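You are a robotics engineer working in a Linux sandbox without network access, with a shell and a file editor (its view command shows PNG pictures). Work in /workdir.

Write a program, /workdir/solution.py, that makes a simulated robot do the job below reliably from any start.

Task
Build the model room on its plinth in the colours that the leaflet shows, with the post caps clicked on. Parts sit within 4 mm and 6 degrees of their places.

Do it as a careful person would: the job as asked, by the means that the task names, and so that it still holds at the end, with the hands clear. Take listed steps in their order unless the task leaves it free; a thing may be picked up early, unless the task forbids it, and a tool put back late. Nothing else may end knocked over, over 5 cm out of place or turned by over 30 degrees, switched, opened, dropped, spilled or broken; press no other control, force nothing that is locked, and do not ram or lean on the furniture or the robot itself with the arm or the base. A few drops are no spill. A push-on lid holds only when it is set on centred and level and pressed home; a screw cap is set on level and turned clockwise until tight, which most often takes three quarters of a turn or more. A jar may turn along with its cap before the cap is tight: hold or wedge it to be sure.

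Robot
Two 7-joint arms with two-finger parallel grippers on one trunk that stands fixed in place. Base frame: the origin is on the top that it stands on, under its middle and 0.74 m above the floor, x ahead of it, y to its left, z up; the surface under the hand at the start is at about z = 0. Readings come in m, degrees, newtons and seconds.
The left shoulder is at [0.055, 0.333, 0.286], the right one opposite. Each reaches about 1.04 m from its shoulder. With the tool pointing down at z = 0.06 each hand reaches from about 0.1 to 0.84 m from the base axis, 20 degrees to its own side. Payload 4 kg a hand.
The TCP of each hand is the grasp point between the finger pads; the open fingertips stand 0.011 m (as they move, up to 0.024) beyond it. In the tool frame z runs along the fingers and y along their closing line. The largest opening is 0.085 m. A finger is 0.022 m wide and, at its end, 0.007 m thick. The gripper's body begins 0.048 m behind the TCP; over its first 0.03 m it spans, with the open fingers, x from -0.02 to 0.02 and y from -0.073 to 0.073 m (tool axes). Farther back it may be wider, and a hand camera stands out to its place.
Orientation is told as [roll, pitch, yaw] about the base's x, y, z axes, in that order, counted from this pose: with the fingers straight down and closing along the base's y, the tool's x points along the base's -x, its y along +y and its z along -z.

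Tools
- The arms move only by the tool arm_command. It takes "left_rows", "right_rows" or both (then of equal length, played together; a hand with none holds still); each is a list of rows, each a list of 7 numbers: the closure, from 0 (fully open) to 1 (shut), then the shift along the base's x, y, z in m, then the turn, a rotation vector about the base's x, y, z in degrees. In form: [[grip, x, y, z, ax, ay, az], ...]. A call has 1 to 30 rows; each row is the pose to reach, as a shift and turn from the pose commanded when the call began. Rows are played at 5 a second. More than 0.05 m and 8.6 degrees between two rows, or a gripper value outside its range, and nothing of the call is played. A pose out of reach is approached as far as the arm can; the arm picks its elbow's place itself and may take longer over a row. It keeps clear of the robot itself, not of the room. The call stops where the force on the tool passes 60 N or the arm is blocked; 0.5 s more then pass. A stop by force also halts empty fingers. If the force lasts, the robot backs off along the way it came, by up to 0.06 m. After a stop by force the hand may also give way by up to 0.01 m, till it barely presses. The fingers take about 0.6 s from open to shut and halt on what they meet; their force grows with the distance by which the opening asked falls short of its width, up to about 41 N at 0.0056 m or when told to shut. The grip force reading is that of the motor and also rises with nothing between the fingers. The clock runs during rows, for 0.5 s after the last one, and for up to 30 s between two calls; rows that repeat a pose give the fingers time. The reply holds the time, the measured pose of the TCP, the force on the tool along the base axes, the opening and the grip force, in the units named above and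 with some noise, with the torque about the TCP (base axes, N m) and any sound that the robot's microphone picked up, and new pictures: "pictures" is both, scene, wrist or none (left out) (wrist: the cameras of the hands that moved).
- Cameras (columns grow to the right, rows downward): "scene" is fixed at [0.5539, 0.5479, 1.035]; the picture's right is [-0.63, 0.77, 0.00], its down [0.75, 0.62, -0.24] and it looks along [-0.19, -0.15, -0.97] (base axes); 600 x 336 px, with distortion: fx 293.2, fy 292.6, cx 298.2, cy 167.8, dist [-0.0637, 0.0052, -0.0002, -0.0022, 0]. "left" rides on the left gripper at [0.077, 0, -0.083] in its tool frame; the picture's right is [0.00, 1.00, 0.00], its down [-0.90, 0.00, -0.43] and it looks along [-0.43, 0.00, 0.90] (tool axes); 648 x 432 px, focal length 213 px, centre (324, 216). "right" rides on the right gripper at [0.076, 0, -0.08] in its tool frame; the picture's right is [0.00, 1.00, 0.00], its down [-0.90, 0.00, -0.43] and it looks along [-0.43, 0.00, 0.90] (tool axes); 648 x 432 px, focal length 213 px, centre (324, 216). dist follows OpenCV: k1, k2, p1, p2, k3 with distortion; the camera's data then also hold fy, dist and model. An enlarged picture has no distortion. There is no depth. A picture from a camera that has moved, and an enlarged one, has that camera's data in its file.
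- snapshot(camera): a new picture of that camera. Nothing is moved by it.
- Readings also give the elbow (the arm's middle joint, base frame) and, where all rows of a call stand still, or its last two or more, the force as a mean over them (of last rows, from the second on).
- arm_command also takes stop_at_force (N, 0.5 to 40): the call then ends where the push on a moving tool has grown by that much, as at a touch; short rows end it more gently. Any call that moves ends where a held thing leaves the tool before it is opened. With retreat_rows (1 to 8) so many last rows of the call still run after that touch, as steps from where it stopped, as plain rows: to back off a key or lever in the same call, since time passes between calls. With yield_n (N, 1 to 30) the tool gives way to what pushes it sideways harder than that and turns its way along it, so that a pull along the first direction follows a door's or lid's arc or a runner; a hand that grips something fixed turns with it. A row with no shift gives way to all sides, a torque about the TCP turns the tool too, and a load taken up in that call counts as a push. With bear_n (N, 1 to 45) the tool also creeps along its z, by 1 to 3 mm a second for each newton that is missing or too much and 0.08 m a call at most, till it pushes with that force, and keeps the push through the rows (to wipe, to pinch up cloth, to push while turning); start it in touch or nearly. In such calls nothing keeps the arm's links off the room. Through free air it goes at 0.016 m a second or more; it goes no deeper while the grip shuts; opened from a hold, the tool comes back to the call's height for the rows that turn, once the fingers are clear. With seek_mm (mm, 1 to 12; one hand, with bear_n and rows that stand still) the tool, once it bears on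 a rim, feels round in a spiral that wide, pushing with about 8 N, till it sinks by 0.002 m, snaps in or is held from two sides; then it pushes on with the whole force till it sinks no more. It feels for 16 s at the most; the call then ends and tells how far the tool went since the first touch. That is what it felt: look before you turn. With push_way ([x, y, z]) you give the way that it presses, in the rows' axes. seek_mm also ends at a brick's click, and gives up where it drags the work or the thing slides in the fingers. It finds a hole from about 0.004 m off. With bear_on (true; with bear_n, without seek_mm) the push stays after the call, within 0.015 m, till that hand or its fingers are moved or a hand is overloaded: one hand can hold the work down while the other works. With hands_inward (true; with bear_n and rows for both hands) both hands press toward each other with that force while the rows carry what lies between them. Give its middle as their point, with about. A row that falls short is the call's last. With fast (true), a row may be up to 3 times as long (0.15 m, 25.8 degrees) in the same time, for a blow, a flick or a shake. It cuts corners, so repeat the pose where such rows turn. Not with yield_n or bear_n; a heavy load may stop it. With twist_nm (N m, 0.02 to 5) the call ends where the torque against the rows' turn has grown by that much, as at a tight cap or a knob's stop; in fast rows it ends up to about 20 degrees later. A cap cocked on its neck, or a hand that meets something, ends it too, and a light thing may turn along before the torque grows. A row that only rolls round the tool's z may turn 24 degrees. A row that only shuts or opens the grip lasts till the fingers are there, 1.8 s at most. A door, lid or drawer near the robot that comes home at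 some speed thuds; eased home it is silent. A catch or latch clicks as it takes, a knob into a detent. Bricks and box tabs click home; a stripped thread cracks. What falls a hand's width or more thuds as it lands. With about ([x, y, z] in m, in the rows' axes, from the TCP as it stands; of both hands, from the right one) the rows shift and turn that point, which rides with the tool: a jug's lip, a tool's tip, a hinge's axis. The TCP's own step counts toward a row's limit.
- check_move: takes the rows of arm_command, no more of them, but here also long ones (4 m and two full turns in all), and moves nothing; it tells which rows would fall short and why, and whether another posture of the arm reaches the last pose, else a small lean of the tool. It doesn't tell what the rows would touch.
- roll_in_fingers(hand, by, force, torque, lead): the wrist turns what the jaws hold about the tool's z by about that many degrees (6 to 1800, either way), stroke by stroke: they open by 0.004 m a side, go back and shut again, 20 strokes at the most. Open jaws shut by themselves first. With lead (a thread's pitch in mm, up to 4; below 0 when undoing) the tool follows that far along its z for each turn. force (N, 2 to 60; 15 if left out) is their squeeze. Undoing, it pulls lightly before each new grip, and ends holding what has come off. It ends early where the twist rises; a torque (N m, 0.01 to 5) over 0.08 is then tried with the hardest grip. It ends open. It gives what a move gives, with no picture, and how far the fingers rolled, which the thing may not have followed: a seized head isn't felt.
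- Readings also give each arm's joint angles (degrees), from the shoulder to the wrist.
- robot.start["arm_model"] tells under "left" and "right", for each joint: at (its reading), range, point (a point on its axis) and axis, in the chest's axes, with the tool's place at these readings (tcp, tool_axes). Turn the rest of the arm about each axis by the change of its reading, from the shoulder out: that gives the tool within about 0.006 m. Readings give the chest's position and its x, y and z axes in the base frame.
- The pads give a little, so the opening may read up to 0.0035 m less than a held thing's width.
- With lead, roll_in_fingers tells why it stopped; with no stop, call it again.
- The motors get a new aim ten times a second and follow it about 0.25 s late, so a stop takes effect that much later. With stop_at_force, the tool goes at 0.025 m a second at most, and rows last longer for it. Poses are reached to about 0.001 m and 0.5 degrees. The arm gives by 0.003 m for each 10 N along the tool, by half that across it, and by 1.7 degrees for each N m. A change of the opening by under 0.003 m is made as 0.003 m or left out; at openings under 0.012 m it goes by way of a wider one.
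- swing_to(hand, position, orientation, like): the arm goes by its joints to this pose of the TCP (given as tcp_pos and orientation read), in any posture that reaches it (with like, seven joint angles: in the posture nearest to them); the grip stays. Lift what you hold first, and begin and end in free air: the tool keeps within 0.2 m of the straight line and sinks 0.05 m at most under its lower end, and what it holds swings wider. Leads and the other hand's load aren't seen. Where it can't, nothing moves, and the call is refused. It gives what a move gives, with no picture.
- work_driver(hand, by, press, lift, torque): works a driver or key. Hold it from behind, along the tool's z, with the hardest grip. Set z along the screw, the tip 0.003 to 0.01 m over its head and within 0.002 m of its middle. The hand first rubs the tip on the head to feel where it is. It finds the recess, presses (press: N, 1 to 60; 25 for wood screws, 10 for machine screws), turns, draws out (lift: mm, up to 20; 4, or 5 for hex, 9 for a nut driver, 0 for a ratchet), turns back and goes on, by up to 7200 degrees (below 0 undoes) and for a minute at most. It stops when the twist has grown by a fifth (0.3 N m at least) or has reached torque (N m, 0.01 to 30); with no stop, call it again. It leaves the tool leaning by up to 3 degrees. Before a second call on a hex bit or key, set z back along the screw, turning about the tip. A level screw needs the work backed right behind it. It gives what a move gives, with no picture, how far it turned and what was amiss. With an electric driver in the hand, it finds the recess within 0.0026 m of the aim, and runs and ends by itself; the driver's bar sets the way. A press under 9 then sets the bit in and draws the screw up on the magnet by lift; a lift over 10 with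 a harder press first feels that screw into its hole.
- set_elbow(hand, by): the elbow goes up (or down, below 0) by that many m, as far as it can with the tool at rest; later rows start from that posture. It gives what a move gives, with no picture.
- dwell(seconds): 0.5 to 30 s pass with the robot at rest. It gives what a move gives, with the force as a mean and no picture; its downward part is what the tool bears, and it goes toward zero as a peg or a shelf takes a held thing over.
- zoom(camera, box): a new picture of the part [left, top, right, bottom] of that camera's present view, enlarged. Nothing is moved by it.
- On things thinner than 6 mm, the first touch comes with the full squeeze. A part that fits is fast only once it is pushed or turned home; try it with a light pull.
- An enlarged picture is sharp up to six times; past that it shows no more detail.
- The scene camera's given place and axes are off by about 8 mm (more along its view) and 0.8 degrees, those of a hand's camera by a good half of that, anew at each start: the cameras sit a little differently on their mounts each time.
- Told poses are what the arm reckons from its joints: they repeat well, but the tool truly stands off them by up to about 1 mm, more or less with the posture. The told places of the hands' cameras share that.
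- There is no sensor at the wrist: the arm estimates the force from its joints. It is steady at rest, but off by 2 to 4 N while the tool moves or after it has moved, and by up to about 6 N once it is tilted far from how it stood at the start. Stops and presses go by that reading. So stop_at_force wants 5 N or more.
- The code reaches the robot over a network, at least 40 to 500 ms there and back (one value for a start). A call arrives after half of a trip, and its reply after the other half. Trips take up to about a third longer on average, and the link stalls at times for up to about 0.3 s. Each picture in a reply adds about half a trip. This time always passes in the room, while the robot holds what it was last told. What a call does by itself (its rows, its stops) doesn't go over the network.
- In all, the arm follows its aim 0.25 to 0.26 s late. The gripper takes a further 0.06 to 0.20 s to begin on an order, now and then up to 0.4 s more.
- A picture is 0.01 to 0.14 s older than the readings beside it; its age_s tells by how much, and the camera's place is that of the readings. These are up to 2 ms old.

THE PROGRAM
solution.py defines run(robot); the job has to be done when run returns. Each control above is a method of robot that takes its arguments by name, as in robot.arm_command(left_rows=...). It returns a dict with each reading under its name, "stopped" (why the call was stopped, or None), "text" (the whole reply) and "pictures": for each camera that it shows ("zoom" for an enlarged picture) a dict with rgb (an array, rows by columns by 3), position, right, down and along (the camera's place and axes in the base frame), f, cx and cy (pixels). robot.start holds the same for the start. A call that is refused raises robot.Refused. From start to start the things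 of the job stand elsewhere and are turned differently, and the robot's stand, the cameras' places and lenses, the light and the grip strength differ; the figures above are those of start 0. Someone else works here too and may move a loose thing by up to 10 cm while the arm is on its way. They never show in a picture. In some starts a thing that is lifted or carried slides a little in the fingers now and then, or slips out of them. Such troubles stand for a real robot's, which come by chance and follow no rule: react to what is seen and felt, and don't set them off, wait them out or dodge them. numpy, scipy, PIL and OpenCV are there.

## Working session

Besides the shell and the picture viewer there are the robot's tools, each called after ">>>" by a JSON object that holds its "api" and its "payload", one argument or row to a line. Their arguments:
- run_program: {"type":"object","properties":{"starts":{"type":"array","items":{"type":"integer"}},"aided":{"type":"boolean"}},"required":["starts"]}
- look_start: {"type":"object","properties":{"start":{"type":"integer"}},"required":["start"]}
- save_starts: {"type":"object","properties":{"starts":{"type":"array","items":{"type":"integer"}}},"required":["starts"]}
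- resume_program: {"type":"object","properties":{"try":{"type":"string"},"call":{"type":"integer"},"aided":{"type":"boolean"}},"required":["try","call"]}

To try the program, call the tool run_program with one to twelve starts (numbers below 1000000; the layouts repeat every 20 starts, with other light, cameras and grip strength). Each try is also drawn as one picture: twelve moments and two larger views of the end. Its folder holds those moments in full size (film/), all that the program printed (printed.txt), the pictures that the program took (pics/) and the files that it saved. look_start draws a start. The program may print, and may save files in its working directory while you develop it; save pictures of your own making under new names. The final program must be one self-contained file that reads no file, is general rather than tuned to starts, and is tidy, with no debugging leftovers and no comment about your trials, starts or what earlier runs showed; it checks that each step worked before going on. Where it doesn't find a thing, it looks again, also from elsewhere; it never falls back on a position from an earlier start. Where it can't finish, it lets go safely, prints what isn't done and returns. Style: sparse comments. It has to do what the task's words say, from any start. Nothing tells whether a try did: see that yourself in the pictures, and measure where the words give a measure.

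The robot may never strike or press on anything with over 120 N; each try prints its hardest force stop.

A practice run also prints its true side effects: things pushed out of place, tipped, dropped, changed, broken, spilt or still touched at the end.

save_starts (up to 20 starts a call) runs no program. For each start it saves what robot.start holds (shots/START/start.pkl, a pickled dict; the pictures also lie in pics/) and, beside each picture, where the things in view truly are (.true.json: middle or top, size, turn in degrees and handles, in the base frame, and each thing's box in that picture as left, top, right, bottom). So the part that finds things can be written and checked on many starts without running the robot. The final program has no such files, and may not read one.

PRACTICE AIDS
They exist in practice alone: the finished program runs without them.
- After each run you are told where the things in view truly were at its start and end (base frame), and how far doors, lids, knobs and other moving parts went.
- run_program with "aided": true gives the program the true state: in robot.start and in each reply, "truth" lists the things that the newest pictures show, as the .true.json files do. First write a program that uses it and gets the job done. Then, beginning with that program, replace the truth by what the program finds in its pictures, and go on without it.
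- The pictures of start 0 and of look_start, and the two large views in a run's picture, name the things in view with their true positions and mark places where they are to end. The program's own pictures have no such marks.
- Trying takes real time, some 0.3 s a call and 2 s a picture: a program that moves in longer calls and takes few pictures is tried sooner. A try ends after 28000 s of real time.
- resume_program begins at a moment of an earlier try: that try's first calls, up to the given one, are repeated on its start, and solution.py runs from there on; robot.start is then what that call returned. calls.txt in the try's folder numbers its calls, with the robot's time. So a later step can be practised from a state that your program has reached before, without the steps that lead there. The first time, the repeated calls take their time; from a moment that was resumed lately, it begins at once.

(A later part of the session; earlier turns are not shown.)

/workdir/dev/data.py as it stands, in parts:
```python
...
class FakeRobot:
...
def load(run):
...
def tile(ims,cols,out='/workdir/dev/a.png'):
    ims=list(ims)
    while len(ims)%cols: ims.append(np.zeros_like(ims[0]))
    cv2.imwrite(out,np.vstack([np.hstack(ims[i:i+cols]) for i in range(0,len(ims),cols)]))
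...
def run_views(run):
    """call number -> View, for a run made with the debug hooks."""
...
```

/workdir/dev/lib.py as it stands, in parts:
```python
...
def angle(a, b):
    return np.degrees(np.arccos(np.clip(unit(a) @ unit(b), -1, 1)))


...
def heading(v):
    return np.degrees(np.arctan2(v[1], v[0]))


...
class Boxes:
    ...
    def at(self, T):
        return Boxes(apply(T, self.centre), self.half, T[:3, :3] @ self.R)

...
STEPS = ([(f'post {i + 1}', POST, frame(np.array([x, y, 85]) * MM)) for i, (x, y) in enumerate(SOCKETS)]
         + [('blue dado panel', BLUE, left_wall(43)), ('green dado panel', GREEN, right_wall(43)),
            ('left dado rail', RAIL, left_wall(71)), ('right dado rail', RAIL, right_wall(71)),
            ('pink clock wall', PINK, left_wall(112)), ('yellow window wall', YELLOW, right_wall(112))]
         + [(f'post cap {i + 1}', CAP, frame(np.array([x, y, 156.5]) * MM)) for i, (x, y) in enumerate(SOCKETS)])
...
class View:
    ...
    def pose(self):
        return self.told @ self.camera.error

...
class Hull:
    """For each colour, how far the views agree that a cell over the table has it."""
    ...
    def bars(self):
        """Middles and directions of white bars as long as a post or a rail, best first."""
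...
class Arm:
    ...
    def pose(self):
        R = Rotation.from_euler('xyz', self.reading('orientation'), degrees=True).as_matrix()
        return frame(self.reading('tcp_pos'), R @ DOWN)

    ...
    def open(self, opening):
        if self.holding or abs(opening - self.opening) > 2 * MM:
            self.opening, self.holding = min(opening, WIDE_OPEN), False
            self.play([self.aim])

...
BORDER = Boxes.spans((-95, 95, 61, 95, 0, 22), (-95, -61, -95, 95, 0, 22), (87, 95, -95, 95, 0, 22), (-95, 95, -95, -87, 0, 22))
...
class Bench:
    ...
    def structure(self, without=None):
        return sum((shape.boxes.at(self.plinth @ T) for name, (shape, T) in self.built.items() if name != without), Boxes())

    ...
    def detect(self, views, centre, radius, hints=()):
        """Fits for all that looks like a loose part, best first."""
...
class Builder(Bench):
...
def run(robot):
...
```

View /workdir/runs/046_start7/film.png

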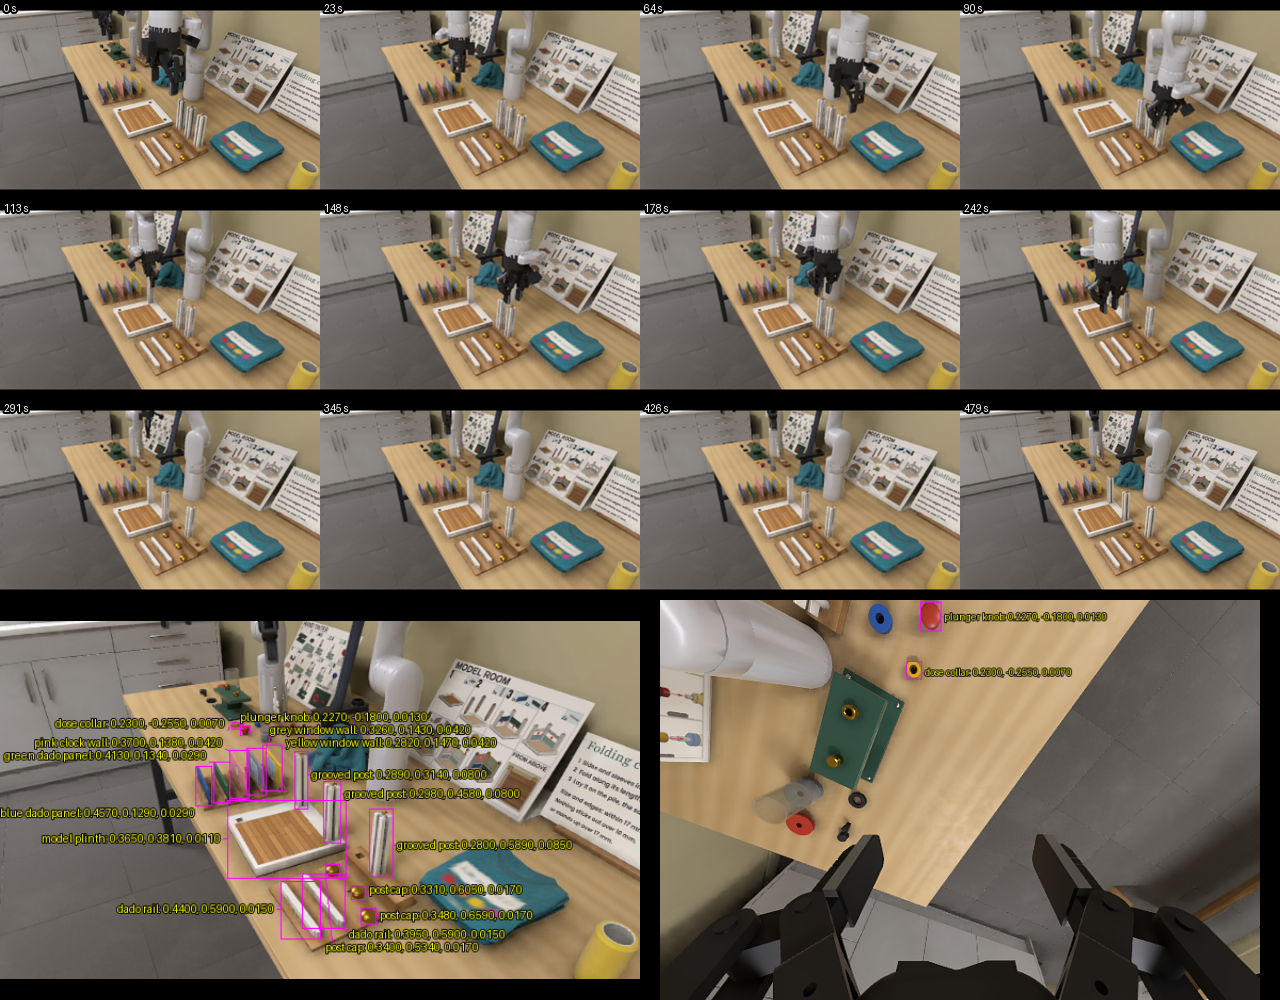

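```bash
cd /workdir && cat dev/data.py; cat dev/t84.py | head -40; sed -n 1,30p dev/t27.py; sed -n 60,140p dev/debug.py
```

```text
import sys,glob,pickle,json,time
sys.path.insert(0,'/workdir/dev')
from lib import *
import lib
RUNS=sorted(glob.glob('/workdir/runs/01[123]_start*'))
class FakeRobot:
    pass
def readpic(f):
    p=json.load(open(f[:-4]+'.json')); p['rgb']=cv2.imread(f)[...,::-1].copy(); return p
def load(run):
    m=pickle.load(open(run+'/meta.pkl','rb'))
    st=m['start']; st['pictures']={k:readpic(f'{run}/pics/000_{k}.png') for k in ('left','right','scene')}
    r=FakeRobot(); r.start=st; link=Link(r); arms={s:Arm(link,s) for s in ('left','right')}
    fs=sorted(glob.glob(run+'/pics/*.png'))[3:]
    views=[]; truth={}
    for s,f in zip(m['shots'],fs):
        a=arms[s['side']]; p=dict(s['pic']); p['rgb']=cv2.imread(f)[...,::-1].copy()
        v=View(p,a.camera,(finger_boxes(s['width'])+palm_boxes(s['width'])).at(s['tool'])); v.tag=s['tag']; v.tool=s['tool']; views.append(v)
        for t in s['truth'] or []:
            if 'centre' in t: truth[(t['name'],tuple(np.round(np.array(t['centre'])/.01)))]=t
    tr=[]
    for t in truth.values():
        if not any(u['name']==t['name'] and np.linalg.norm(np.subtract(u['centre'],t['centre']))<.006 for u in tr): tr.append(t)
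    return dict(start=st,arms=arms,arm=a,views=views,truth=tr,name=run.split('start')[-1])
NAMES={'model plinth':PLINTH,'grooved post':POST,'green dado panel':GREEN,'blue dado panel':BLUE,'dado rail':RAIL,'yellow window wall':YELLOW,'pink clock wall':PINK,'post cap':CAP}
def true_pose(t):
    c=np.array(t['centre'],float); sh=NAMES[t['name']]
    if sh is PLINTH: c[2]-=.011
    if sh is POST: c[2]+=.005
    R=turn(Z,t['yaw'])
    if sh is RAIL and t['tilt']>80: R=R@turn(X,90)
    return frame(c,R)
def draw(view,items,screens=None,scale=1,im=None):
    im=cv2.resize(view.rgb[...,::-1],None,fx=scale,fy=scale,interpolation=cv2.INTER_CUBIC) if im is None else im
    for sh,pose in items:
        _,_,px,_,_,ends=visible_edges(sh,pose,view,screens or Boxes())
        for p,e in zip(px,ends):
            cv2.circle(im,tuple(int(v) for v in ((p+.5)*scale-.5)*16),12,(0,0,255) if e else (255,128,0),-1,cv2.LINE_AA,4)
    return im
def tile(ims,cols,out='/workdir/dev/a.png'):
    ims=list(ims)
    while len(ims)%cols: ims.append(np.zeros_like(ims[0]))
    cv2.imwrite(out,np.vstack([np.hstack(ims[i:i+cols]) for i in range(0,len(ims),cols)]))
def scatter(sets,xr,yr,xs,ys,W=700,H=480):
    im=np.full((H,W,3),255,np.uint8)
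    fx=lambda x:((x-xr[0])/(xr[1]-xr[0])*W); fy=lambda y:(H-(y-yr[0])/(yr[1]-yr[0])*H)
    for x in np.arange(xr[0],xr[1],xs): cv2.line(im,(int(fx(x)),0),(int(fx(x)),H),(220,220,220)); cv2.putText(im,f'{x:g}',(int(fx(x))+2,H-3),0,.4,(0,0,0))
    for y in np.arange(yr[0],yr[1],ys): cv2.line(im,(0,int(fy(y))),(W,int(fy(y))),(220,220,220)); cv2.putText(im,f'{y:.2g}',(2,int(fy(y))-2),0,.4,(0,0,0))
    for x,y,c in sets:
        u,v=fx(x).astype(int),fy(y).astype(int); k=(u>=0)&(u<W)&(v>=0)&(v<H); im[v[k],u[k]]=c
    return im
def prepared(run):
    d=load(run); cam=d['arm'].camera
    cam.error,cam.balance,d['plinth']=pickle.load(open('/workdir/dev/cal.pkl','rb'))[d['name']]
    return d
def err(sh,pose,d):
    ts=[t for t in d['truth'] if NAMES.get(t['name']) is sh]
    if not ts: return 999,0,None
    t=min(ts,key=lambda t:np.linalg.norm(true_pose(t)[:3,3]-pose[:3,3])); T=true_pose(t)
    a=min(gap(pose@F,T)[1] for F in sh.flips) if (t['tilt']<2 or t['tilt']==90) and sh is not CAP else abs(angle(pose[:3,2],Z)-t['tilt'])
    return gap(pose,T)[0]*1e3,a,t
def run_views(run):
    """call number -> View, for a run made with the debug hooks."""
    d = f'/workdir/runs/{run}'
    meta = pickle.load(open(d + '/meta.pkl', 'rb'))
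    fs = sorted((f for f in glob.glob(d + '/pics/*.png') if '/000_' not in f), key=lambda f: int(f.split('/')[-1].split('_')[0]))
    out = {}
    for m, f in zip(meta, fs):
        p = readpic(f); cam = Camera(p); cam.error, cam.balance = m['error'], m['balance']
        v = View(p, cam, (finger_boxes(m['width']) + palm_boxes(m['width'])).at(m['tool'])); v.m = m; out[m['n']] = v
    return out
from t27 import *
def offline(run,side='left',guess=None):
    st=pickle.load(open(f'/workdir/shots/{int(run.split("start")[1])%20}/start.pkl','rb'))
    r=FakeRobot(); r.start=st; b=Builder(r)
    if side=='right': b.arm,b.helper=b.helper,b.arm
    cam=b.arm.camera; fs=sorted(glob.glob(f'/workdir/runs/{run}/pics/*.png'))[3:]
    def V(n,w=.085):
        p=readpic([f for f in fs if int(f.split('/')[-1][:3])==n][0])
        return View(p,cam,(finger_boxes(w)+palm_boxes(w)).at(told_pose(p)@inv(cam.mount)))
    ns=[int(f.split('/')[-1][:3]) for f in fs]
    g=plinth_guesses(V(ns[0]))[0][1]; views=[V(n) for n in ns[1:5]]
    fit=Fit(PLINTH,g,views,ON_TABLE,reach=(16,12,9,7,5)+FINE,camera=cam); balance_on_plinth(views,fit.pose)
    fit=Fit(PLINTH,fit.pose,views+[V(n) for n in ns[5:12]],ON_TABLE,reach=FINE,camera=cam)
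    return b,V
def show(b):
    for f in b.loose: print('  ',f.shape.kind,f.shape.colour,round(f.quality,2),np.round(f.pose[:3,3]*1e3,1),round(heading(f.pose[:3,0]),1),round(angle(f.pose[:3,2],Z),1))
if __name__=='__main__':
    b,V=offline('044_start320'); print(np.round(b.arm.camera.error,5).tolist(),b.arm.camera.balance)
    b.plinth=frame((.387,.325,0),turn(Z,-13)); b.built={n:(s,T) for n,s,T in STEPS[:7]}
    for ns,w in (((318,320,322),.01),((334,337,339),.03),((351,354,356),.085),((385,387,389),.085)):
        b.circle=lambda *a,**k:[V(n,w) for n in ns]
        b.inspect(np.array([.36,.08,0])); show(b)
        th=[t for t in b.loose if t.shape is PINK][0]; target=STEPS[7][2]
        for h,wary in ((TRAY,True),(0,False)):
            room=b.room(th,wary).around(th.pose[:3,3],h)
            for nm,pur in (('straight',lambda g:b.best_setting(PINK,target,g.tool,g.width)[0]),('turn',lambda g:b.best_handover(PINK,g.tool,g.width)[0])):
                p=choose_grip(b.arm,room,PINK,th.pose,pur,[])
                print(wary,nm,p and (round(p[0],1),np.round(p[2].tool[:3,3]*1e3),p[2].across,p[3]))
        if ns[0]==318: pickle.dump(([(PARTS.index(t.shape),t.pose,t.quality) for t in b.loose],b.arm.camera.error,b.arm.camera.balance,b.plinth),open('s320.pkl','wb'))
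from data import *
import collections
QT=collections.namedtuple('QT','shape pose quality')
def planner(run,n):
    p=pickle.load(open(f'/workdir/runs/{run}/plan{n}.pkl','rb'))
    s=int(run.split('start')[1])%20
    st=pickle.load(open(f'/workdir/shots/{s}/start.pkl','rb'))
    r=FakeRobot(); r.start=st; b=Builder(r)
    if p['side']=='right': b.arm,b.helper=b.helper,b.arm
    b.loose=[QT(PARTS[i],T,1.0) for i,T in p['loose']]; b.trays=p['trays']; b.stands=Boxes(**p['stands']); b.other_hand=Boxes(**p['other']); b.plinth=p['plinth']
    b.built={n:(s,T) for n,s,T in STEPS if n in p['built']}; b.tops=p['tops']; b.shunned=p['shunned']
    return b,Thing(PARTS[p['thing'][0]],p['thing'][1])
if __name__=='__main__':
    b,th=planner('024_start13',131)
    name,sh,T=STEPS[3]; arm=b.arm
    seat=b.seat(sh,T)[0]; print(seat[:3,3],arm.radius(seat[:3,3]))
    room=b.room().around(seat[:3,3])
    for g in grips(sh)[:40]:
      if abs(g.tool[0,3])<.03 and not g.across:
        out=[]
        for f in sh.flips:
            for early in (0,.016,.034):
                G=shifted(seat@f@g.tool,early*Z)
                fi,bo=(apply(G,p) for p in arm.skin(g.width+8*MM))
                out.append(f"{arm.ease(G):.0f},{arm.ease(shifted(G,.1*Z)):.0f}/{min(room.distance(fi+r*Z) for r in (0,.015,.04,.07))*1e3:.0f},{min(room.distance(bo+r*Z) for r in (0,.015,.04,.07))*1e3:.0f}")
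        print(np.round(g.tool[:3,3]*1e3),round(np.degrees(np.arctan2(g.tool[0,2],-g.tool[2,2]))),f'{g.cost:.1f}',' '.join(out))
    print([arm.posture(seat@f@grips(sh)[0].tool)[:3] for f in sh.flips])
        for sh, pose in fits:
            _, _, px, _, _, ends = visible_edges(sh, pose, v, screens or Boxes())
            for p, e in zip(px, ends):
                cv2.circle(im, tuple(int(x * 16) for x in p), 14, (0, 0, 255) if e else (255, 128, 0), -1, cv2.LINE_AA, 4)
        cv2.imwrite(f'o{v.n:04d}_{tag}.jpg', im)
_circle = Bench.circle
def _kept_circle(self, *a, **k):
    _S['views'] = _circle(self, *a, **k); return _S['views']
Bench.circle = _kept_circle
def _after_inspect(self, r, place, *a):
    _draw('insp', _S['views'], [(t.shape, t.pose) for t in self.loose])
    return ''.join('\n       ' + _fit(t) for t in self.loose if np.linalg.norm((t.pose[:3, 3] - place)[:2]) < .09)
def _after_hold(self, fit, views, height=None):
    _draw('hold', views, [(fit.shape, fit.pose), (PLINTH, self.plinth)])
    return _fit(fit) + ' hold' + _v(self.held[1][:3, 3]) + _v(rotvec(self.held[1][:3, :3] @ DOWN), 1)
_look = Bench.look
_meta = []
def _logged_look(self, points=None, arm=None):
    v = _look(self, points, arm); arm = arm or self.arm
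    _meta.append(dict(n=_S['n'], side=arm.side, tool=arm.pose, width=arm.width, truth=_S['truth'], error=arm.camera.error.copy(), balance=arm.camera.balance,
                      plinth=self.plinth, built=list(self.built), held=self.held and (PARTS.index(self.held[0]), self.held[1])))
    return v
Bench.look = _logged_look
def _after_find(s, pose, name, shape, target, views):
    _draw('chk', views, [(shape, s.plinth @ (target if pose is None else pose))])
    return ('NONE' if pose is None else 'off' + _v((pose - target)[:3, 3]) + f't{angle(pose[:3, 2], Z):.1f}') + ' seat' + _v((s.plinth @ target)[:3, 3]) + _true(shape, (s.plinth @ target)[:3, 3])
def _held_true(s):
    return _true(s.held[0], (s.arm.pose @ s.held[1])[:3, 3]) if s.held else ''
_wrap(Bench, 'set_up', None, lambda s, r: f"{s.arm.side} plinth{_v(s.plinth[:3, 3])}y{heading(s.plinth[:3, 0]):.1f}{_true(PLINTH, s.plinth[:3, 3])} cam{_v(twist(s.arm.camera.error)[:3])}{_v(twist(s.arm.camera.error)[3:], 57.3, 2)}")
_wrap(Bench, 'sweep', None, lambda s, r, *a: ' '.join(f"{f.shape.kind[:4]}/{f.shape.colour[:2]}{f.quality:.2f}{_v(f.pose[:2, 3], d=0)}" for f in s.leads))
_wrap(Arm, 'untwist', lambda s: f"{s.side} {s.reading('joint angles')}", lambda s, r: s.reading('joint angles'))
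_wrap(Bench, 'inspect', None, _after_inspect)
_wrap(Bench, 'find_plinth', lambda s: '', lambda s, r: _v(s.plinth[:3, 3]) + _true(PLINTH, s.plinth[:3, 3]))
_wrap(Builder, 'pick', lambda s, t, pose, g, o, *a: f"{_fit(t) if hasattr(t, 'quality') else _v(pose[:3, 3]) + _true(t.shape, pose[:3, 3])} grip{_v(g.tool[:3, 3], d=0)} pitch{angle(g.tool[:3, 2], -Z):.0f} cost{g.cost:.1f} open{o * 1e3:.0f}", lambda s, r, *a: f'w{s.arm.width}')
_wrap(Builder, 'drag', lambda s, T, shift, f: f'{_v(T[:3, 3])} pitch{angle(T[:3, 2], -Z):.0f} by{_v(shift)}')
_wrap(Builder, 'shove', lambda s, p, shift, r: f'{_v(p.mean(0))} by{_v(shift)}', lambda s, r, *a: r)
for _n in ('hand_over', 'take_back', 'set_down'):
    _wrap(Builder, _n, lambda s, *a: '', lambda s, *a: f'w{s.arm.width} {s.helper.width}')
_wrap(Builder, 'put_aside', lambda s, a: a.side, lambda s, r, a: _v(s.lost))
def _score(s, r):
    ts = _S['truth']; pl = [t for t in ts if t['name'] == 'model plinth']
    if not pl: return ''
    P = frame(np.array(pl[0]['centre']) - (0, 0, .011), turn(Z, pl[0]['yaw'])); out = []
    for name, sh, T in STEPS:
        p = apply(P, T[:3, 3]) - (sh is POST) * .005 * Z
        c = [t for t in ts if _NAMES.get(t['name']) is sh]
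        t = min(c, key=lambda t: np.linalg.norm(t['centre'] - p)) if c else None
        out.append(f"{np.linalg.norm(t['centre'] - p) * 1e3:.1f}/{t['tilt']}" if t else '?')
    return f"SCORE t={s.link.now['time']:.0f} " + ' '.join(out)
_wrap(Builder, 'check', lambda s: '===========', _score)
_plan = Builder.plan_grip
def _logged_plan(self, thing, *a):
    r = _plan(self, thing, *a)
    P = lambda t: (PARTS.index(t.shape), t.pose)
    _pk.dump(dict(thing=P(thing), loose=[P(t) for t in self.loose if t is not thing], trays=self.trays, stands=vars(self.stands), other=vars(self.other_hand), plinth=self.plinth,
                  built=list(self.built), tops=self.tops, shunned=self.shunned, side=self.arm.side), open(f"plan{_S['n']}.pkl", 'wb')) if not r or r[0] > 8 else 0
    return r
Builder.plan_grip = _logged_plan
_wrap(Builder, 'measure_hold', None, _after_hold)
_wrap(Builder, 'measure_pegs', None, lambda s, r, names, *a: ' '.join(_v(s.tops[n][:2]) for n in names))
for _n in ('plant', 'slide_in', 'set_on'):
    _wrap(Builder, _n, None, lambda s, r, target, flip, *a: f'{r} tcp{_v(s.arm.pose[:3, 3])} seat{_v(s.tool_poses(target, flip)[0][:3, 3])} {a}' + _held_true(s))
_wrap(Builder, 'find_in_place', None, _after_find)
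_wrap(Builder, 'press_home', None, lambda s, r, sh, target, pose: f'{r * 1e3:.1f} clicks{s.link.clicks}' + _true(sh, (s.plinth @ target)[:3, 3]))
_wrap(Builder, 'do', lambda s, name, *a: f"=========== {name} t={s.link.now['time']:.0f} cpu={_time.process_time():.0f}")
_run = run
def run(robot):
    _S['truth'] = robot.start.get('truth') or []
    try:
        _run(robot)
    except Exception:
        _say(_tb.format_exc()[-1500:]); print('failed')
    _pk.dump(_meta, open('meta.pkl', 'wb'))
```

```bash
cd /workdir && cat dev/src/p3_vision.py
```

```text
# ---------------------------------------------------------------- pictures

def told_pose(picture):
    U, _, V = np.linalg.svd(np.column_stack([picture[k] for k in ('right', 'down', 'along')]))
    return frame(picture['position'], U @ V)


class Camera:
    """A camera, with what has been learnt of its true place and its colour cast."""

    def __init__(self, picture, tool=np.eye(4)):
        self.mount = inv(tool) @ told_pose(picture)
        self.f, self.centre = picture['f'], np.array([picture['cx'], picture['cy']])
        self.size = np.array(picture['rgb'].shape[1::-1])
        self.error, self.balance = np.eye(4), np.ones(3, np.float32)

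    def frame_box(self, tool, points):
        """The part of the picture, at most six times enlarged, that holds the points."""
        q = apply(inv(tool @ self.mount @ self.error), points)
        pixels = np.clip(self.centre + self.f * q[:, :2] / np.maximum(q[:, 2:], 0.01), 0, self.size)
        low, high = pixels.min(0), pixels.max(0)
        size = 6 * np.ceil(np.clip(((high - low) / self.size).max(), 1 / 6, 1) * self.size[0] / 6) * self.size / self.size[0]
        corner = np.clip((low + high - size) / 2, 0, self.size - size).astype(int)
        return [int(v) for v in (*corner, *np.round(corner + size))]


def ramp(v, zero, one):
    return np.clip((v - zero) / (one - zero), 0, 1)


def sample(image, pixels):
    at = pixels.astype(np.float32).reshape(-1, 1, 2)
    parts = [cv2.remap(image, at[i:i + 30000], None, cv2.INTER_LINEAR, borderMode=cv2.BORDER_REPLICATE)
             for i in range(0, len(at), 30000)]
    return np.concatenate(parts or [np.zeros((0, 1) + image.shape[2:])]).reshape(pixels.shape[:-1] + image.shape[2:])


class View:
    def __init__(self, picture, camera, hand=None):
        self.camera, self.hand = camera, hand or Boxes()
        self.told, self.rgb = told_pose(picture), np.asarray(picture['rgb'])
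        self.f = np.array([picture['f'], picture.get('fy', picture['f'])])
        self.centre = np.array([picture['cx'], picture['cy']]) - 0.5
        self.size = np.array(self.rgb.shape[1::-1])
        self.lens = list(picture['dist']) if picture.get('dist') is not None else None
        self.maps = {}

    @property
    def pose(self):
        return self.told @ self.camera.error

    @property
    def eye(self):
        return self.pose[:3, 3]

    def project(self, points, margin=1):
        """The pixels of the points, and whether they lie in the picture."""
        q = apply(inv(self.pose), points)
        flat = q[..., :2] / np.maximum(q[..., 2:], 1e-3)
        inside = q[..., 2] > 0.02
        if self.lens:
            r2 = (flat ** 2).sum(-1, keepdims=True)
            inside &= r2[..., 0] < 2.5
            flat = flat * (1 + self.lens[0] * r2 + self.lens[1] * r2 ** 2)
        pixels = self.centre + self.f * flat
        return pixels, inside & np.all((pixels >= margin) & (pixels <= self.size - 1 - margin), -1)

    def smooth(self):
        if 'rgb' not in self.maps:
            rgb = cv2.GaussianBlur(self.rgb.astype(np.float32), (0, 0), 0.8) * self.camera.balance
            red = rgb[..., 0][tint(rgb, 'wood') > 0.5]
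            exposure = np.clip(np.percentile(red, 70) / 170, 0.7, 1.3) if len(red) > 5000 else 1
            self.maps['rgb'] = rgb / np.float32(exposure)
        return self.maps['rgb']

    def tint(self, colour):
        """How much each pixel looks like that colour, from 0 to 1."""
        if colour not in self.maps:
            self.maps[colour] = tint(self.smooth(), colour).astype(np.float32)
        return self.maps[colour]

    def cover(self, boxes):
        """The pixels that the boxes cover."""
        mask = np.zeros(self.rgb.shape[:2], np.uint8)
        for corners in boxes.corners():
            pixels = np.clip(self.project(corners)[0], -1e4, 1e4)
            if (apply(inv(self.pose), corners)[:, 2] > 0).all():
                cv2.fillConvexPoly(mask, cv2.convexHull(pixels.round().astype(np.int32)), 1)
        return mask > 0


# Lowest and highest hue, their tolerance, lowest and highest saturation.
HUES = {'pink': (-12, 12, 9, 0.21, 0.55), 'green': (105, 158, 16, 0.21, 0.6), 'blue': (208, 238, 9, 0.34, 0.8),
        'wood': (24, 40, 4, 0.24, 0.6), 'table': (33.5, 40, 2, 0.2, 0.52), 'tray': (24, 31.8, 2, 0.3, 0.65)}


def tint(rgb, colour):
    hue, saturation, value = cv2.split(cv2.cvtColor(rgb, cv2.COLOR_RGB2HSV))
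    hue = (hue + 60) % 360 - 60

    def band(low, high, soft):
        return ramp(hue, low - soft, low) * ramp(hue, high + soft, high)

    if colour == 'white':
        warmth = (rgb[..., 0] - rgb[..., 2]) / (value + 1)
        pale = ramp(saturation + 0.001 * np.minimum(value, 190), 0.385, 0.305)
        return pale * ramp(value + 600 * np.clip(warmth, -0.1, 0.13), 115, 150)
    if colour in ('gold', 'yellow'):
        rich = ramp(saturation + 0.03 * (hue - 30), 0.68, 0.82) * ramp(value, 30, 55)
        shine = np.maximum(ramp(saturation, 0.3, 0.42), ramp(value, 190, 220) * (colour == 'gold'))
        return rich * shine * band(27 if colour == 'gold' else 40, 60, 5)
    low, high, soft, faint, strong = HUES[colour]
    return (band(low, high, soft) * ramp(saturation, faint - 0.08, faint) * ramp(saturation, strong + 0.08, strong)
            * ramp(value, 14, 26))


def share_seen(views, colour, points, screens):
    """For each point, the share of the views that see it in which it has the colour."""
    yes, seen = 0, 0
    for view in views:
        pixels, inside = view.project(points)
        clear = inside * sample((~view.cover(screens + view.hand.grown(2 * MM))).astype(np.float32), pixels)
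        yes, seen = yes + clear * sample(view.tint(colour), pixels), seen + clear
    return yes / (seen + 0.05)


def balance_on_plinth(views, plinth):
    points = apply(plinth, np.array([p for t in range(-55, 56, 5) for p in ((t, 78, 22), (-78, t, 22))]) * MM)
    seen = [sample(view.rgb, pixels[inside]) for view in views for pixels, inside in [view.project(points)]]
    white = np.median(np.vstack(seen), 0)
    views[0].camera.balance = (white.mean() / white).astype(np.float32)
    for view in views:
        view.maps.clear()


# ---------------------------------------------------------------- fitting a shape to pictures

BLUR = 0.2 * MM  # how much larger or smaller than it is a part may look


def visible_edges(shape, pose, view, screens):
    """Edge samples in sight: own point, pixel, outward normal, gain per metre of shift, and whether the colour ends."""
    eye = apply(inv(pose), view.eye)
    point, tangent, face1, face2, sort = np.split(shape.edges, [3, 6, 9, 12], 1)
    sort, sight = sort[:, 0], unit(eye - point)
    lit1, lit2 = (sight * face1).sum(1), (sight * face2).sum(1)
    rim = (lit1 > 0) != (lit2 > 0)
    crease = (sort != SMOOTH) & (np.minimum(lit1, lit2) > (0.03 if shape.kind in PANELS else 0.1))
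    keep = np.where(sort == MARK, lit2 > 0.2, rim | crease)
    keep &= np.abs((sight * tangent).sum(1)) < 0.95
    keep &= view.project(apply(pose, point), 4)[1]
    point, tangent, sight, sort, rim = point[keep], tangent[keep], sight[keep], sort[keep], rim[keep]
    across = unit(np.cross(tangent, sight))
    outward = np.where((sort == MARK)[:, None], face1[keep], face1[keep] + face2[keep])
    across *= np.where((across * outward).sum(1) < 0, -1, 1)[:, None]
    body, others = shape.boxes.grown(-0.4 * MM), (screens + view.hand.grown(1.5 * MM)).at(inv(pose))
    keep = ~body.hides(eye, point) & ~others.hides(eye, point + 1.5 * MM * sight)
    ends = (sort == MARK) | (rim & (sort != DETAIL) & ~body.hides(eye, point + 1.5 * MM * across, np.inf))
    point, tangent, across, ends = point[keep], tangent[keep], across[keep], ends[keep]
    pixel, ahead, beside = (view.project(apply(pose, point + 1e-4 * d))[0] for d in (0 * tangent, tangent, across))
    normal = unit((ahead - pixel)[:, ::-1] * (1, -1))
    gain = ((beside - pixel) * normal).sum(1) / 1e-4
    return point, across, pixel, normal * np.sign(gain)[:, None], np.abs(gain), ends


def match_edges(shape, pose, view, screens, reach):
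    """For each edge sample in sight, how far off the picture's best edge lies and how good it is."""
    point, across, pixel, normal, gain, ends = visible_edges(shape, pose, view, screens)
    steps = np.arange(-15, 16)
    stride = np.maximum(reach * gain / 11, 0.5)
    line = pixel[:, None] + (stride[:, None] * steps)[..., None] * normal[:, None]
    rgb, like = sample(view.smooth(), line), sample(view.tint(shape.colour), line)
    slope = np.linalg.norm(rgb[:, 2:] - rgb[:, :-2], axis=2)[:, 2:-2] / np.minimum(2 * stride, 3)[:, None]
    slope /= rgb.mean(2)[:, 3:-3] + 60
    inner = (like[:, :-6] + like[:, 1:-5]) / 2
    outer = (like[:, 6:] + like[:, 5:-1]) / 2
    offsets = stride[:, None] * steps[3:-3]
    fitting = np.where(ends[:, None], 0.25 + 0.75 * np.clip(inner - outer, -0.2, 1), 0.5 * np.maximum(inner, outer) + 0.1)
    merit = slope / (slope + 0.08) * fitting
    peak = np.zeros_like(merit, bool)
    peak[:, 1:-1] = (slope[:, 1:-1] >= slope[:, :-2]) & (slope[:, 1:-1] > slope[:, 2:])
    nearness = np.exp(-0.5 * (offsets / np.maximum(0.7 * reach * gain, 1.5)[:, None]) ** 2)
    best = np.clip((merit * peak * nearness).argmax(1), 1, merit.shape[1] - 2)
    rows = np.arange(len(best))
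    before, here, after = (slope[rows, best + k] for k in (-1, 0, 1))
    shift = offsets[rows, best] + stride * np.clip(0.5 * (before - after) / (before - 2 * here + after - 1e-9), -0.5, 0.5)
    return point, across, shift / gain, (merit * peak)[rows, best].clip(0), np.hypot(0.25 * MM, 0.5 / gain), ends


def surface(shape, pose, views, screens):
    """The share of the shape, where it is in sight, that has its colour, and how much it looks like metal there."""
    points, likes, lights = apply(pose, shape.skin[::1 if shape is CAP else 3] * 0.9), [], []
    for view in views:
        pixels, inside = view.project(points)
        pixels = pixels[inside & ~(screens + view.hand).hides(view.eye, points)]
        likes.append(sample(view.tint(shape.colour), pixels))
        lights.append(sample(view.smooth(), pixels)[:, 1])
    likes, lights = np.concatenate(likes), np.concatenate(lights)
    dim, usual, bright = np.percentile(np.r_[lights[likes > 0.8], 128], (8, 50, 92))
    return likes.sum() / (len(likes) + 2), ramp(1 - dim / bright, 0.1, 0.3) * (0.5 + 0.5 * ramp(usual, 122, 104))


def cap_faces(pose, views, screens):
    """Over 1 where the underside shows the bore; under 1 where it does not, or where the top shows a hole."""
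    votes = []
    for view in views:
        side = np.sign((view.eye - pose[:3, 3]) @ pose[:3, 2])
        rings = apply(pose, np.array([[r * bearing(a) + 8 * side * Z for a in range(0, 360, 20)] for r in (2, 3.3, 7.5, 9)]) * MM)
        pixels, inside = view.project(rings)
        hidden = (screens + view.hand).hides(view.eye, rings.reshape(-1, 3))
        if inside.all() and not hidden.any() and angle(view.eye - pose[:3, 3], side * pose[:3, 2]) < 68:
            light = sample(view.smooth(), pixels)[..., 1] + 1
            middle = np.percentile(light[:2], 15) / np.percentile(light[2:], 30)
            votes.append(1 - 0.5 * ramp(middle, 0.6, 0.35) if side > 0 else 0.7 + 0.5 * ramp(middle, 0.85, 0.6))
    return np.mean(votes) if votes else 1.0


def skirting(pose, views, screens):
    """Over 1 where a dado panel shows white along its foot, under 1 where it shows something else there."""
    whites = [[0.67]]
    for view in views:
        side = np.sign((view.eye - pose[:3, 3]) @ pose[:3, 1])
        strip = apply(pose, np.array([(x, 3 * side, -18) for x in range(-56, 57, 8)]) * MM)
        pixels, inside = view.project(strip)
        if angle(view.eye - pose[:3, 3], side * pose[:3, 1]) < 65:
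            whites.append(sample(view.tint('white'), pixels[inside & ~(screens + view.hand).hides(view.eye, strip)]))
    return 0.8 + 0.3 * np.concatenate(whites).mean()


def twist(T):
    return np.r_[T[:3, 3], np.radians(rotvec(T[:3, :3]))]


def untwist(v):
    return frame(v[:3], Rotation.from_rotvec(v[3:]).as_matrix())


def leeway(shift, degrees):
    """How far a pose may be off, along and about its own axes."""
    return np.r_[np.broadcast_to(shift, 3) * MM, np.radians(np.broadcast_to(degrees, 3))]


class Fit:
    """A shape's pose as the edges in the views show it; with a camera, that camera's error is found as well."""

    def __init__(self, shape, guess, views, spread, screens=None, reach=(10, 7, 5, 3, 2, 1.2, 1.2), camera=None, pivot=0 * Z):
        self.shape, self.pose, screens = shape, guess, screens or Boxes()
        prior = np.eye(13)
        prior[:3, 3:6] = np.cross(np.eye(3), pivot).T
        prior /= np.r_[spread, leeway(6, 0.8) if camera else np.full(6, 1e-7), BLUR][:, None]
        prior = prior.T @ prior
        for r in reach:
            found = [match_edges(shape, self.pose, view, screens, r * MM) for view in views]
            point, across, shift, merit, noise, ends = map(np.concatenate, zip(*found))
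            J = np.c_[across, np.cross(point, across), np.zeros((len(point), 6)), ends]
            if camera:
                J[:, 6:12] = np.vstack([self.camera_rows(view, *f[:2]) for view, f in zip(views, found)])
            off = np.r_[twist(inv(guess) @ self.pose), twist(camera.error) if camera else np.zeros(6), 0]
            step = np.zeros(13)
            for scale in (1, 0.6, 0.35, 0.25):
                miss = (shift - J @ step) / np.maximum(scale * r * MM, 1.3 * noise)
                weight = merit * np.where(ends, 1, 0.5) / (1 + miss ** 2) ** 2 / (4 * noise ** 2 + (0.5 * r * MM) ** 2)
                step = np.linalg.solve(J.T @ (J * weight[:, None]) + prior, J.T @ (weight * shift) - prior @ off)
            self.pose = self.pose @ untwist(step[:6])
            if camera:
                camera.error = camera.error @ untwist(step[6:12])
        hit = ramp(merit, 0.04, 0.25) * np.exp(-0.5 * ((shift - J @ step) / (2 * noise)) ** 2)
        self.count = int(ends.sum())
        self.score = hit[ends].sum() / (self.count + 5)
        self.match = self.score + 0.3 * hit[~ends].sum() / ((~ends).sum() + 5)
        fill, metal = surface(shape, self.pose, views, screens)
        self.quality = self.match * ramp(fill, 0.15, 0.6)
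        if shape is CAP:
            self.quality *= metal * cap_faces(self.pose, views, screens)
        elif shape.kind == 'dado' and self.pose[2, 2] < 0.7:
            self.quality *= skirting(self.pose, views, screens)

    def camera_rows(self, view, point, across):
        T = inv(view.pose) @ self.pose
        q, g = apply(T, point), across @ T[:3, :3].T
        return -np.hstack([g, np.cross(q, g)])


# ---------------------------------------------------------------- finding the plinth

def plinth_pattern(yaw, cell):
    ticks = np.arange(-0.145, 0.1451, cell / 2)
    x, y = np.moveaxis(np.stack(np.meshgrid(ticks, ticks, indexing='ij'), -1) @ turn(Z, yaw)[:2, :2] / MM, -1, 0)
    white = (np.maximum(abs(x), abs(y)) < 95) & (np.maximum(abs(x - 13), abs(y + 13)) > 74)
    for sx, sy in SOCKETS:
        white &= np.maximum(abs(x - sx), abs(y - sy)) > 7
    near = np.maximum(abs(x), abs(y)) < 112
    pattern = cv2.GaussianBlur(white.astype(np.float32), (0, 0), 1.5)[::2, ::2]
    return pattern, near[::2, ::2].astype(np.float32)


def plinth_guesses(view, cell=0.005):
    """Poses where the view shows a white border round a wooden floor, with how well, best first."""
    xs, ys = np.arange(-0.1, 0.9, cell), np.arange(-1.0, 1.0, cell)
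    grid = np.stack(np.meshgrid(xs, ys, [DECK], indexing='ij'), -1)[:, :, 0]
    pixels, inside = view.project(grid)
    seen = (inside & ~np.array([view.hand.hides(view.eye, row) for row in grid])).astype(np.float32)
    rgb = sample(view.smooth(), pixels) + 10
    pale = (rgb.min(-1) / rgb.max(-1) * ramp(rgb.min(-1), 50, 130)).astype(np.float32) * seen
    best, best_yaw = 0, 0
    for yaw in range(0, 360, 6):
        pattern, near = plinth_pattern(yaw, cell)
        n, p, pp, a, aa, ap = (cv2.filter2D(image, -1, kernel * near, borderType=cv2.BORDER_CONSTANT) for image, kernel in (
            (seen, 1), (seen, pattern), (seen, pattern ** 2), (pale, 1), (pale ** 2, 1), (pale, pattern)))
        n = np.maximum(n, 1)
        match = (ap - a * p / n) / np.sqrt((np.maximum(aa - a * a / n, 0) + 0.002 * n) * (np.maximum(pp - p * p / n, 0) + 1))
        match *= np.sqrt(n / near.sum())
        best, best_yaw = np.maximum(best, match), np.where(match > best, yaw, best_yaw)
    peaks = np.argwhere((best == ndimage.maximum_filter(best, 21)) & (best > 0.4))
    return sorted(((float(best[i, j]), frame((xs[i], ys[j], 0), turn(Z, best_yaw[i, j]))) for i, j in peaks), key=lambda g: -g[0])


# ---------------------------------------------------------------- finding the parts

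VOXEL = 4 * MM


class Hull:
    """For each colour, how far the views agree that a cell over the table has it."""

    def __init__(self, views, colours, centre, radius, known):
        self.origin = np.r_[centre[:2] - radius, VOXEL / 2]
        size = (round(2 * radius / VOXEL),) * 2 + (45,)
        self.seen = np.zeros(size, np.float32)
        self.yes = {colour: np.zeros(size, np.float32) for colour in colours}
        for view in views:
            clear = ~view.cover(view.hand.grown(3 * MM) + known.grown(1.5 * MM))
            layers = [(self.seen, clear.astype(np.float32))] + [(self.yes[c], clear * view.tint(c)) for c in colours]
            first = apply(inv(view.pose), self.origin + VOXEL * np.moveaxis(np.indices((1, *size[1:]))[:, 0], 0, -1))
            for i in range(size[0]):
                q = first + i * VOXEL * view.pose[0, :3]
                pixels = (view.centre + view.f * q[..., :2] / np.maximum(q[..., 2:], 1e-4)).astype(np.float32)
                for total, image in layers:
                    total[i] += cv2.remap(image, pixels, None, cv2.INTER_LINEAR)

    def cells(self, colour):
        lead = self.yes[colour] - 0.8 * (self.seen - self.yes[colour])
        return self.origin + VOXEL * np.argwhere((lead > 0.9) & (lead > 0.72 * ndimage.maximum_filter(lead, 9)))

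    def bars(self):
        """Middles and directions of white bars as long as a post or a rail, best first."""
        share = ndimage.gaussian_filter((self.yes['white'] / (self.seen + 0.5)) ** 2, 0.6)
        bulk = ndimage.uniform_filter(share, (13, 13, 5))
        index = np.argwhere((share > 0.3) & (share - bulk > 0.1) & (share > 0.8 * ndimage.maximum_filter(share, 3)))
        share = np.pad(share, 26)
        strides = np.array(share.strides) // share.itemsize
        start, best, best_way = (index + 26) @ strides, np.zeros(len(index)), np.zeros((len(index), 3))

        def mean(offsets, power=1.0):
            steps = np.round(offsets / VOXEL).astype(int) @ strides
            return np.mean([share.flat[start + k] ** power for k in steps], 0) ** (1 / power)

        for tilt in range(0, 91, 10):
            for yaw in np.linspace(0, 360, max(1, int(40 * np.sin(np.radians(tilt)))), endpoint=False):
                u, v, way = (turn(Z, yaw) @ turn(Y, tilt)).T
                line = np.linspace(-0.052, 0.052, 9)[:, None] * way
                flank = np.maximum(*(mean(np.vstack([line[::2] + 0.024 * w, line[::2] - 0.024 * w])) for w in (u, v)))
                merit = mean(line, 0.5) - flank - 0.3 * mean(np.outer((-0.088, -0.076, 0.076, 0.088), way))
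                best_way[merit > best], best = way, np.maximum(merit, best)
        found, points = [], self.origin + VOXEL * index
        while len(found) < 12 and best.max(initial=0) > 0.12:
            middle, way = points[best.argmax()], best_way[best.argmax()]
            found.append((middle, way))
            along = np.clip((points - middle) @ way, -0.065, 0.065)
            best[np.linalg.norm(points - middle - along[:, None] * way, axis=1) < 0.022] = 0
        return found


def clusters(points, link):
    if not len(points):
        return []
    index = np.round((points - points.min(0)) / VOXEL).astype(int)
    filled = np.zeros(index.max(0) + 1, bool)
    filled[tuple(index.T)] = True
    labels = ndimage.label(ndimage.maximum_filter(filled, link), np.ones((3, 3, 3)))[0][tuple(index.T)]
    return sorted((points[labels == k] for k in np.unique(labels)), key=len, reverse=True)


def main_axes(points):
    return np.linalg.svd(points - points.mean(0), full_matrices=False)[2]


def bar_guesses(shape, middle, way):
    if shape is RAIL:
        R = axes(np.cross(Z, way), np.cross(way, np.cross(Z, way)))
        return [frame(middle, R @ turn(X, roll)) for roll in (0, 90)] if abs(way[2]) < 0.8 else []
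    if abs(way[2]) > 0.9:
        return [frame(np.r_[middle[:2], 0.09], turn(Z, yaw)) for yaw in (0, 30, 60)]
    return [frame(middle, axes(np.cross(Z, way), sign * way)) for sign in (1, -1)]


def panel_guesses(shape, cloud):
    along, across, _ = main_axes(cloud)
    if not 0.07 < np.ptp(cloud @ along) < 0.19:
        return []
    guesses, level = [], unit(along * (1, 1, 0))
    leaning = [(level, turn(level, lean) @ Z) for lean in (0, -45, 45, -90, 90)]
    for x, z in leaning + [(along, across), (along, -across)]:
        R = axes(np.cross(z, x), z)
        low, middle, high = np.percentile(cloud @ R, (2, 50, 98), axis=0)
        if z[2] > 0.9:
            guesses.append(frame(R @ ((low[0] + high[0]) / 2, middle[1], high[2] - shape.size[2] / 2), R))
        elif z[2] > -0.5:
            depths = cloud @ R[:, 1]
            widest = max(depths[::5], key=lambda depth: np.count_nonzero(np.abs(depths - depth) < VOXEL))
            guesses.append(frame(R @ ((low[0] + high[0]) / 2, widest, (low[2] + high[2]) / 2), R))
    return guesses


def cap_guesses(middle):
    leaning = [turn(bearing(a), tilt) for tilt, step in ((30, 90), (90, 60), (145, 90), (180, 360)) for a in range(0, 360, step)]
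    return [frame(middle, R) for R in [np.eye(3)] + leaning]


def candidates(hull, shapes):
    """For each thing that may be one of these parts, the shapes and poses that it may have."""
    found = []
    white = [shape for shape in shapes if shape.colour == 'white']
    if white:
        found += [[(shape, T) for shape in white for T in bar_guesses(shape, *bar)] for bar in hull.bars()]
    for shape in shapes:
        if shape is CAP:
            clouds = [c for c in clusters(hull.cells('gold'), 1) if len(c) > 8 and np.ptp(c[:, :2], axis=0).max() < 0.07]
            found += [[(CAP, frame(np.maximum(c.mean(0), (-9, -9, 0.009))))] for c in clouds[:12]]
        elif shape not in white:
            clouds = [c for c in clusters(hull.cells(shape.colour), 3)[:4] if len(c) > 30]
            found += [[(shape, T) for T in panel_guesses(shape, c)] for c in clouds]
    return [guesses for guesses in found if guesses]


def best_fit(guesses, views, screens, spread=leeway(12, 15)):
    return max((Fit(shape, T, views, spread, screens) for shape, T in guesses), key=lambda fit: fit.quality)
```

```bash
cd /workdir/dev && cat > t90.py <<'EOF'
from t27 import *
def bench(run,n,side='left'):
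    V=run_views(run); m=V[n].m
    st=pickle.load(open(f'/workdir/shots/{int(run.split("start")[1])%20}/start.pkl','rb'))
    r=FakeRobot(); r.start=st; b=Builder(r)
    if m['side']=='right': b.arm,b.helper=b.helper,b.arm
    b.plinth=m['plinth']; b.built={k:(s,T) for k,s,T in STEPS if k in m['built']}
    return b,V
def show(fs):
    for f in fs: print('  ',f.shape.kind,f.shape.colour,round(f.quality,2),np.round(f.pose[:3,3]*1e3,1),round(heading(f.pose[:3,0]),1),round(angle(f.pose[:3,2],Z),1))
if __name__=='__main__':
    b,V=bench('046_start7',73); ns=[n for n in V if 66<n<=73]; print(ns)
    views=[V[n] for n in ns]; place=np.array([.279,.59,.162])
    known=b.structure(); hull=Hull(views,{'white'},place,.17,BORDER.at(b.plinth)+known)
    for m,w in hull.bars(): print(np.round(m*1e3),np.round(w,2))
    show(b.detect(views,place,.17))
    tile([cv2.resize(v.rgb[...,::-1],None,fx=.75,fy=.75) for v in views],3)
EOF
python3 t90.py
```

```text
[69, 71, 73]
[445. 588.  14.] [0. 1. 0.]
[397. 588.  18.] [0. 1. 0.]
[433. 584.  34.] [-0.24  0.83  0.5 ]
[385. 608.  54.] [-0.2  -0.46  0.87]
[285. 540.  74.] [0. 0. 1.]
[413. 608.  78.] [-0.27 -0.58  0.77]
[425. 576.  54.] [-0.27  0.58  0.77]
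[385. 568.  54.] [-0.2   0.46  0.87]
[157. 672.  50.] [ 0.3  -0.16  0.94]
[157. 700.  50.] [0.34 0.54 0.77]
[381. 628.  66.] [-0.2  -0.46  0.87]
[161. 728.  50.] [0.34 0.54 0.77]
   cap gold 1.07 [347.7 658.1  15.5] 0.6 1.4
   cap gold 1.06 [339.6 533.   15.8] -1.0 1.3
   rail white 1.01 [396.6 589.3  14.9] 89.7 18.6
   cap gold 0.97 [330.6 604.   15.6] 0.9 1.7
   rail white 0.86 [442.1 589.   15. ] 89.8 27.2
   post white 0.59 [280.9 538.3  87.1] 1.7 3.5
   rail white 0.56 [429.5 575.4  38.2] 110.7 39.6
   rail white 0.54 [417.5 611.3  65.8] -119.6 50.5
   rail white 0.28 [163.5 723.2  46.3] 46.3 96.0
   post white 0.27 [391.1 568.2  54.1] 82.6 30.5
   post white 0.26 [394.3 612.6  47.5] 92.0 145.6
   rail white 0.25 [157.5 704.4  46.7] 61.5 49.5
   post white 0.18 [162.6 669.6  94.7] 3.8 9.3
   cap gold 0.18 [333.6 617.5  92.7] -0.2 2.0
   cap gold 0.13 [187.  740.8  31.7] 0.4 15.5
   cap gold 0.11 [330.3 575.1 113.7] 0.0 8.5
   cap gold 0.07 [333.3 525.9  87.7] -0.1 5.5
   wall yellow 0.05 [185.7 737.1  32.9] -55.8 73.9
   cap gold 0.02 [334.4 583.2 151.5] -0.3 7.0
   cap gold 0.0 [343.2 655.  174.9] 0.1 0.6
```

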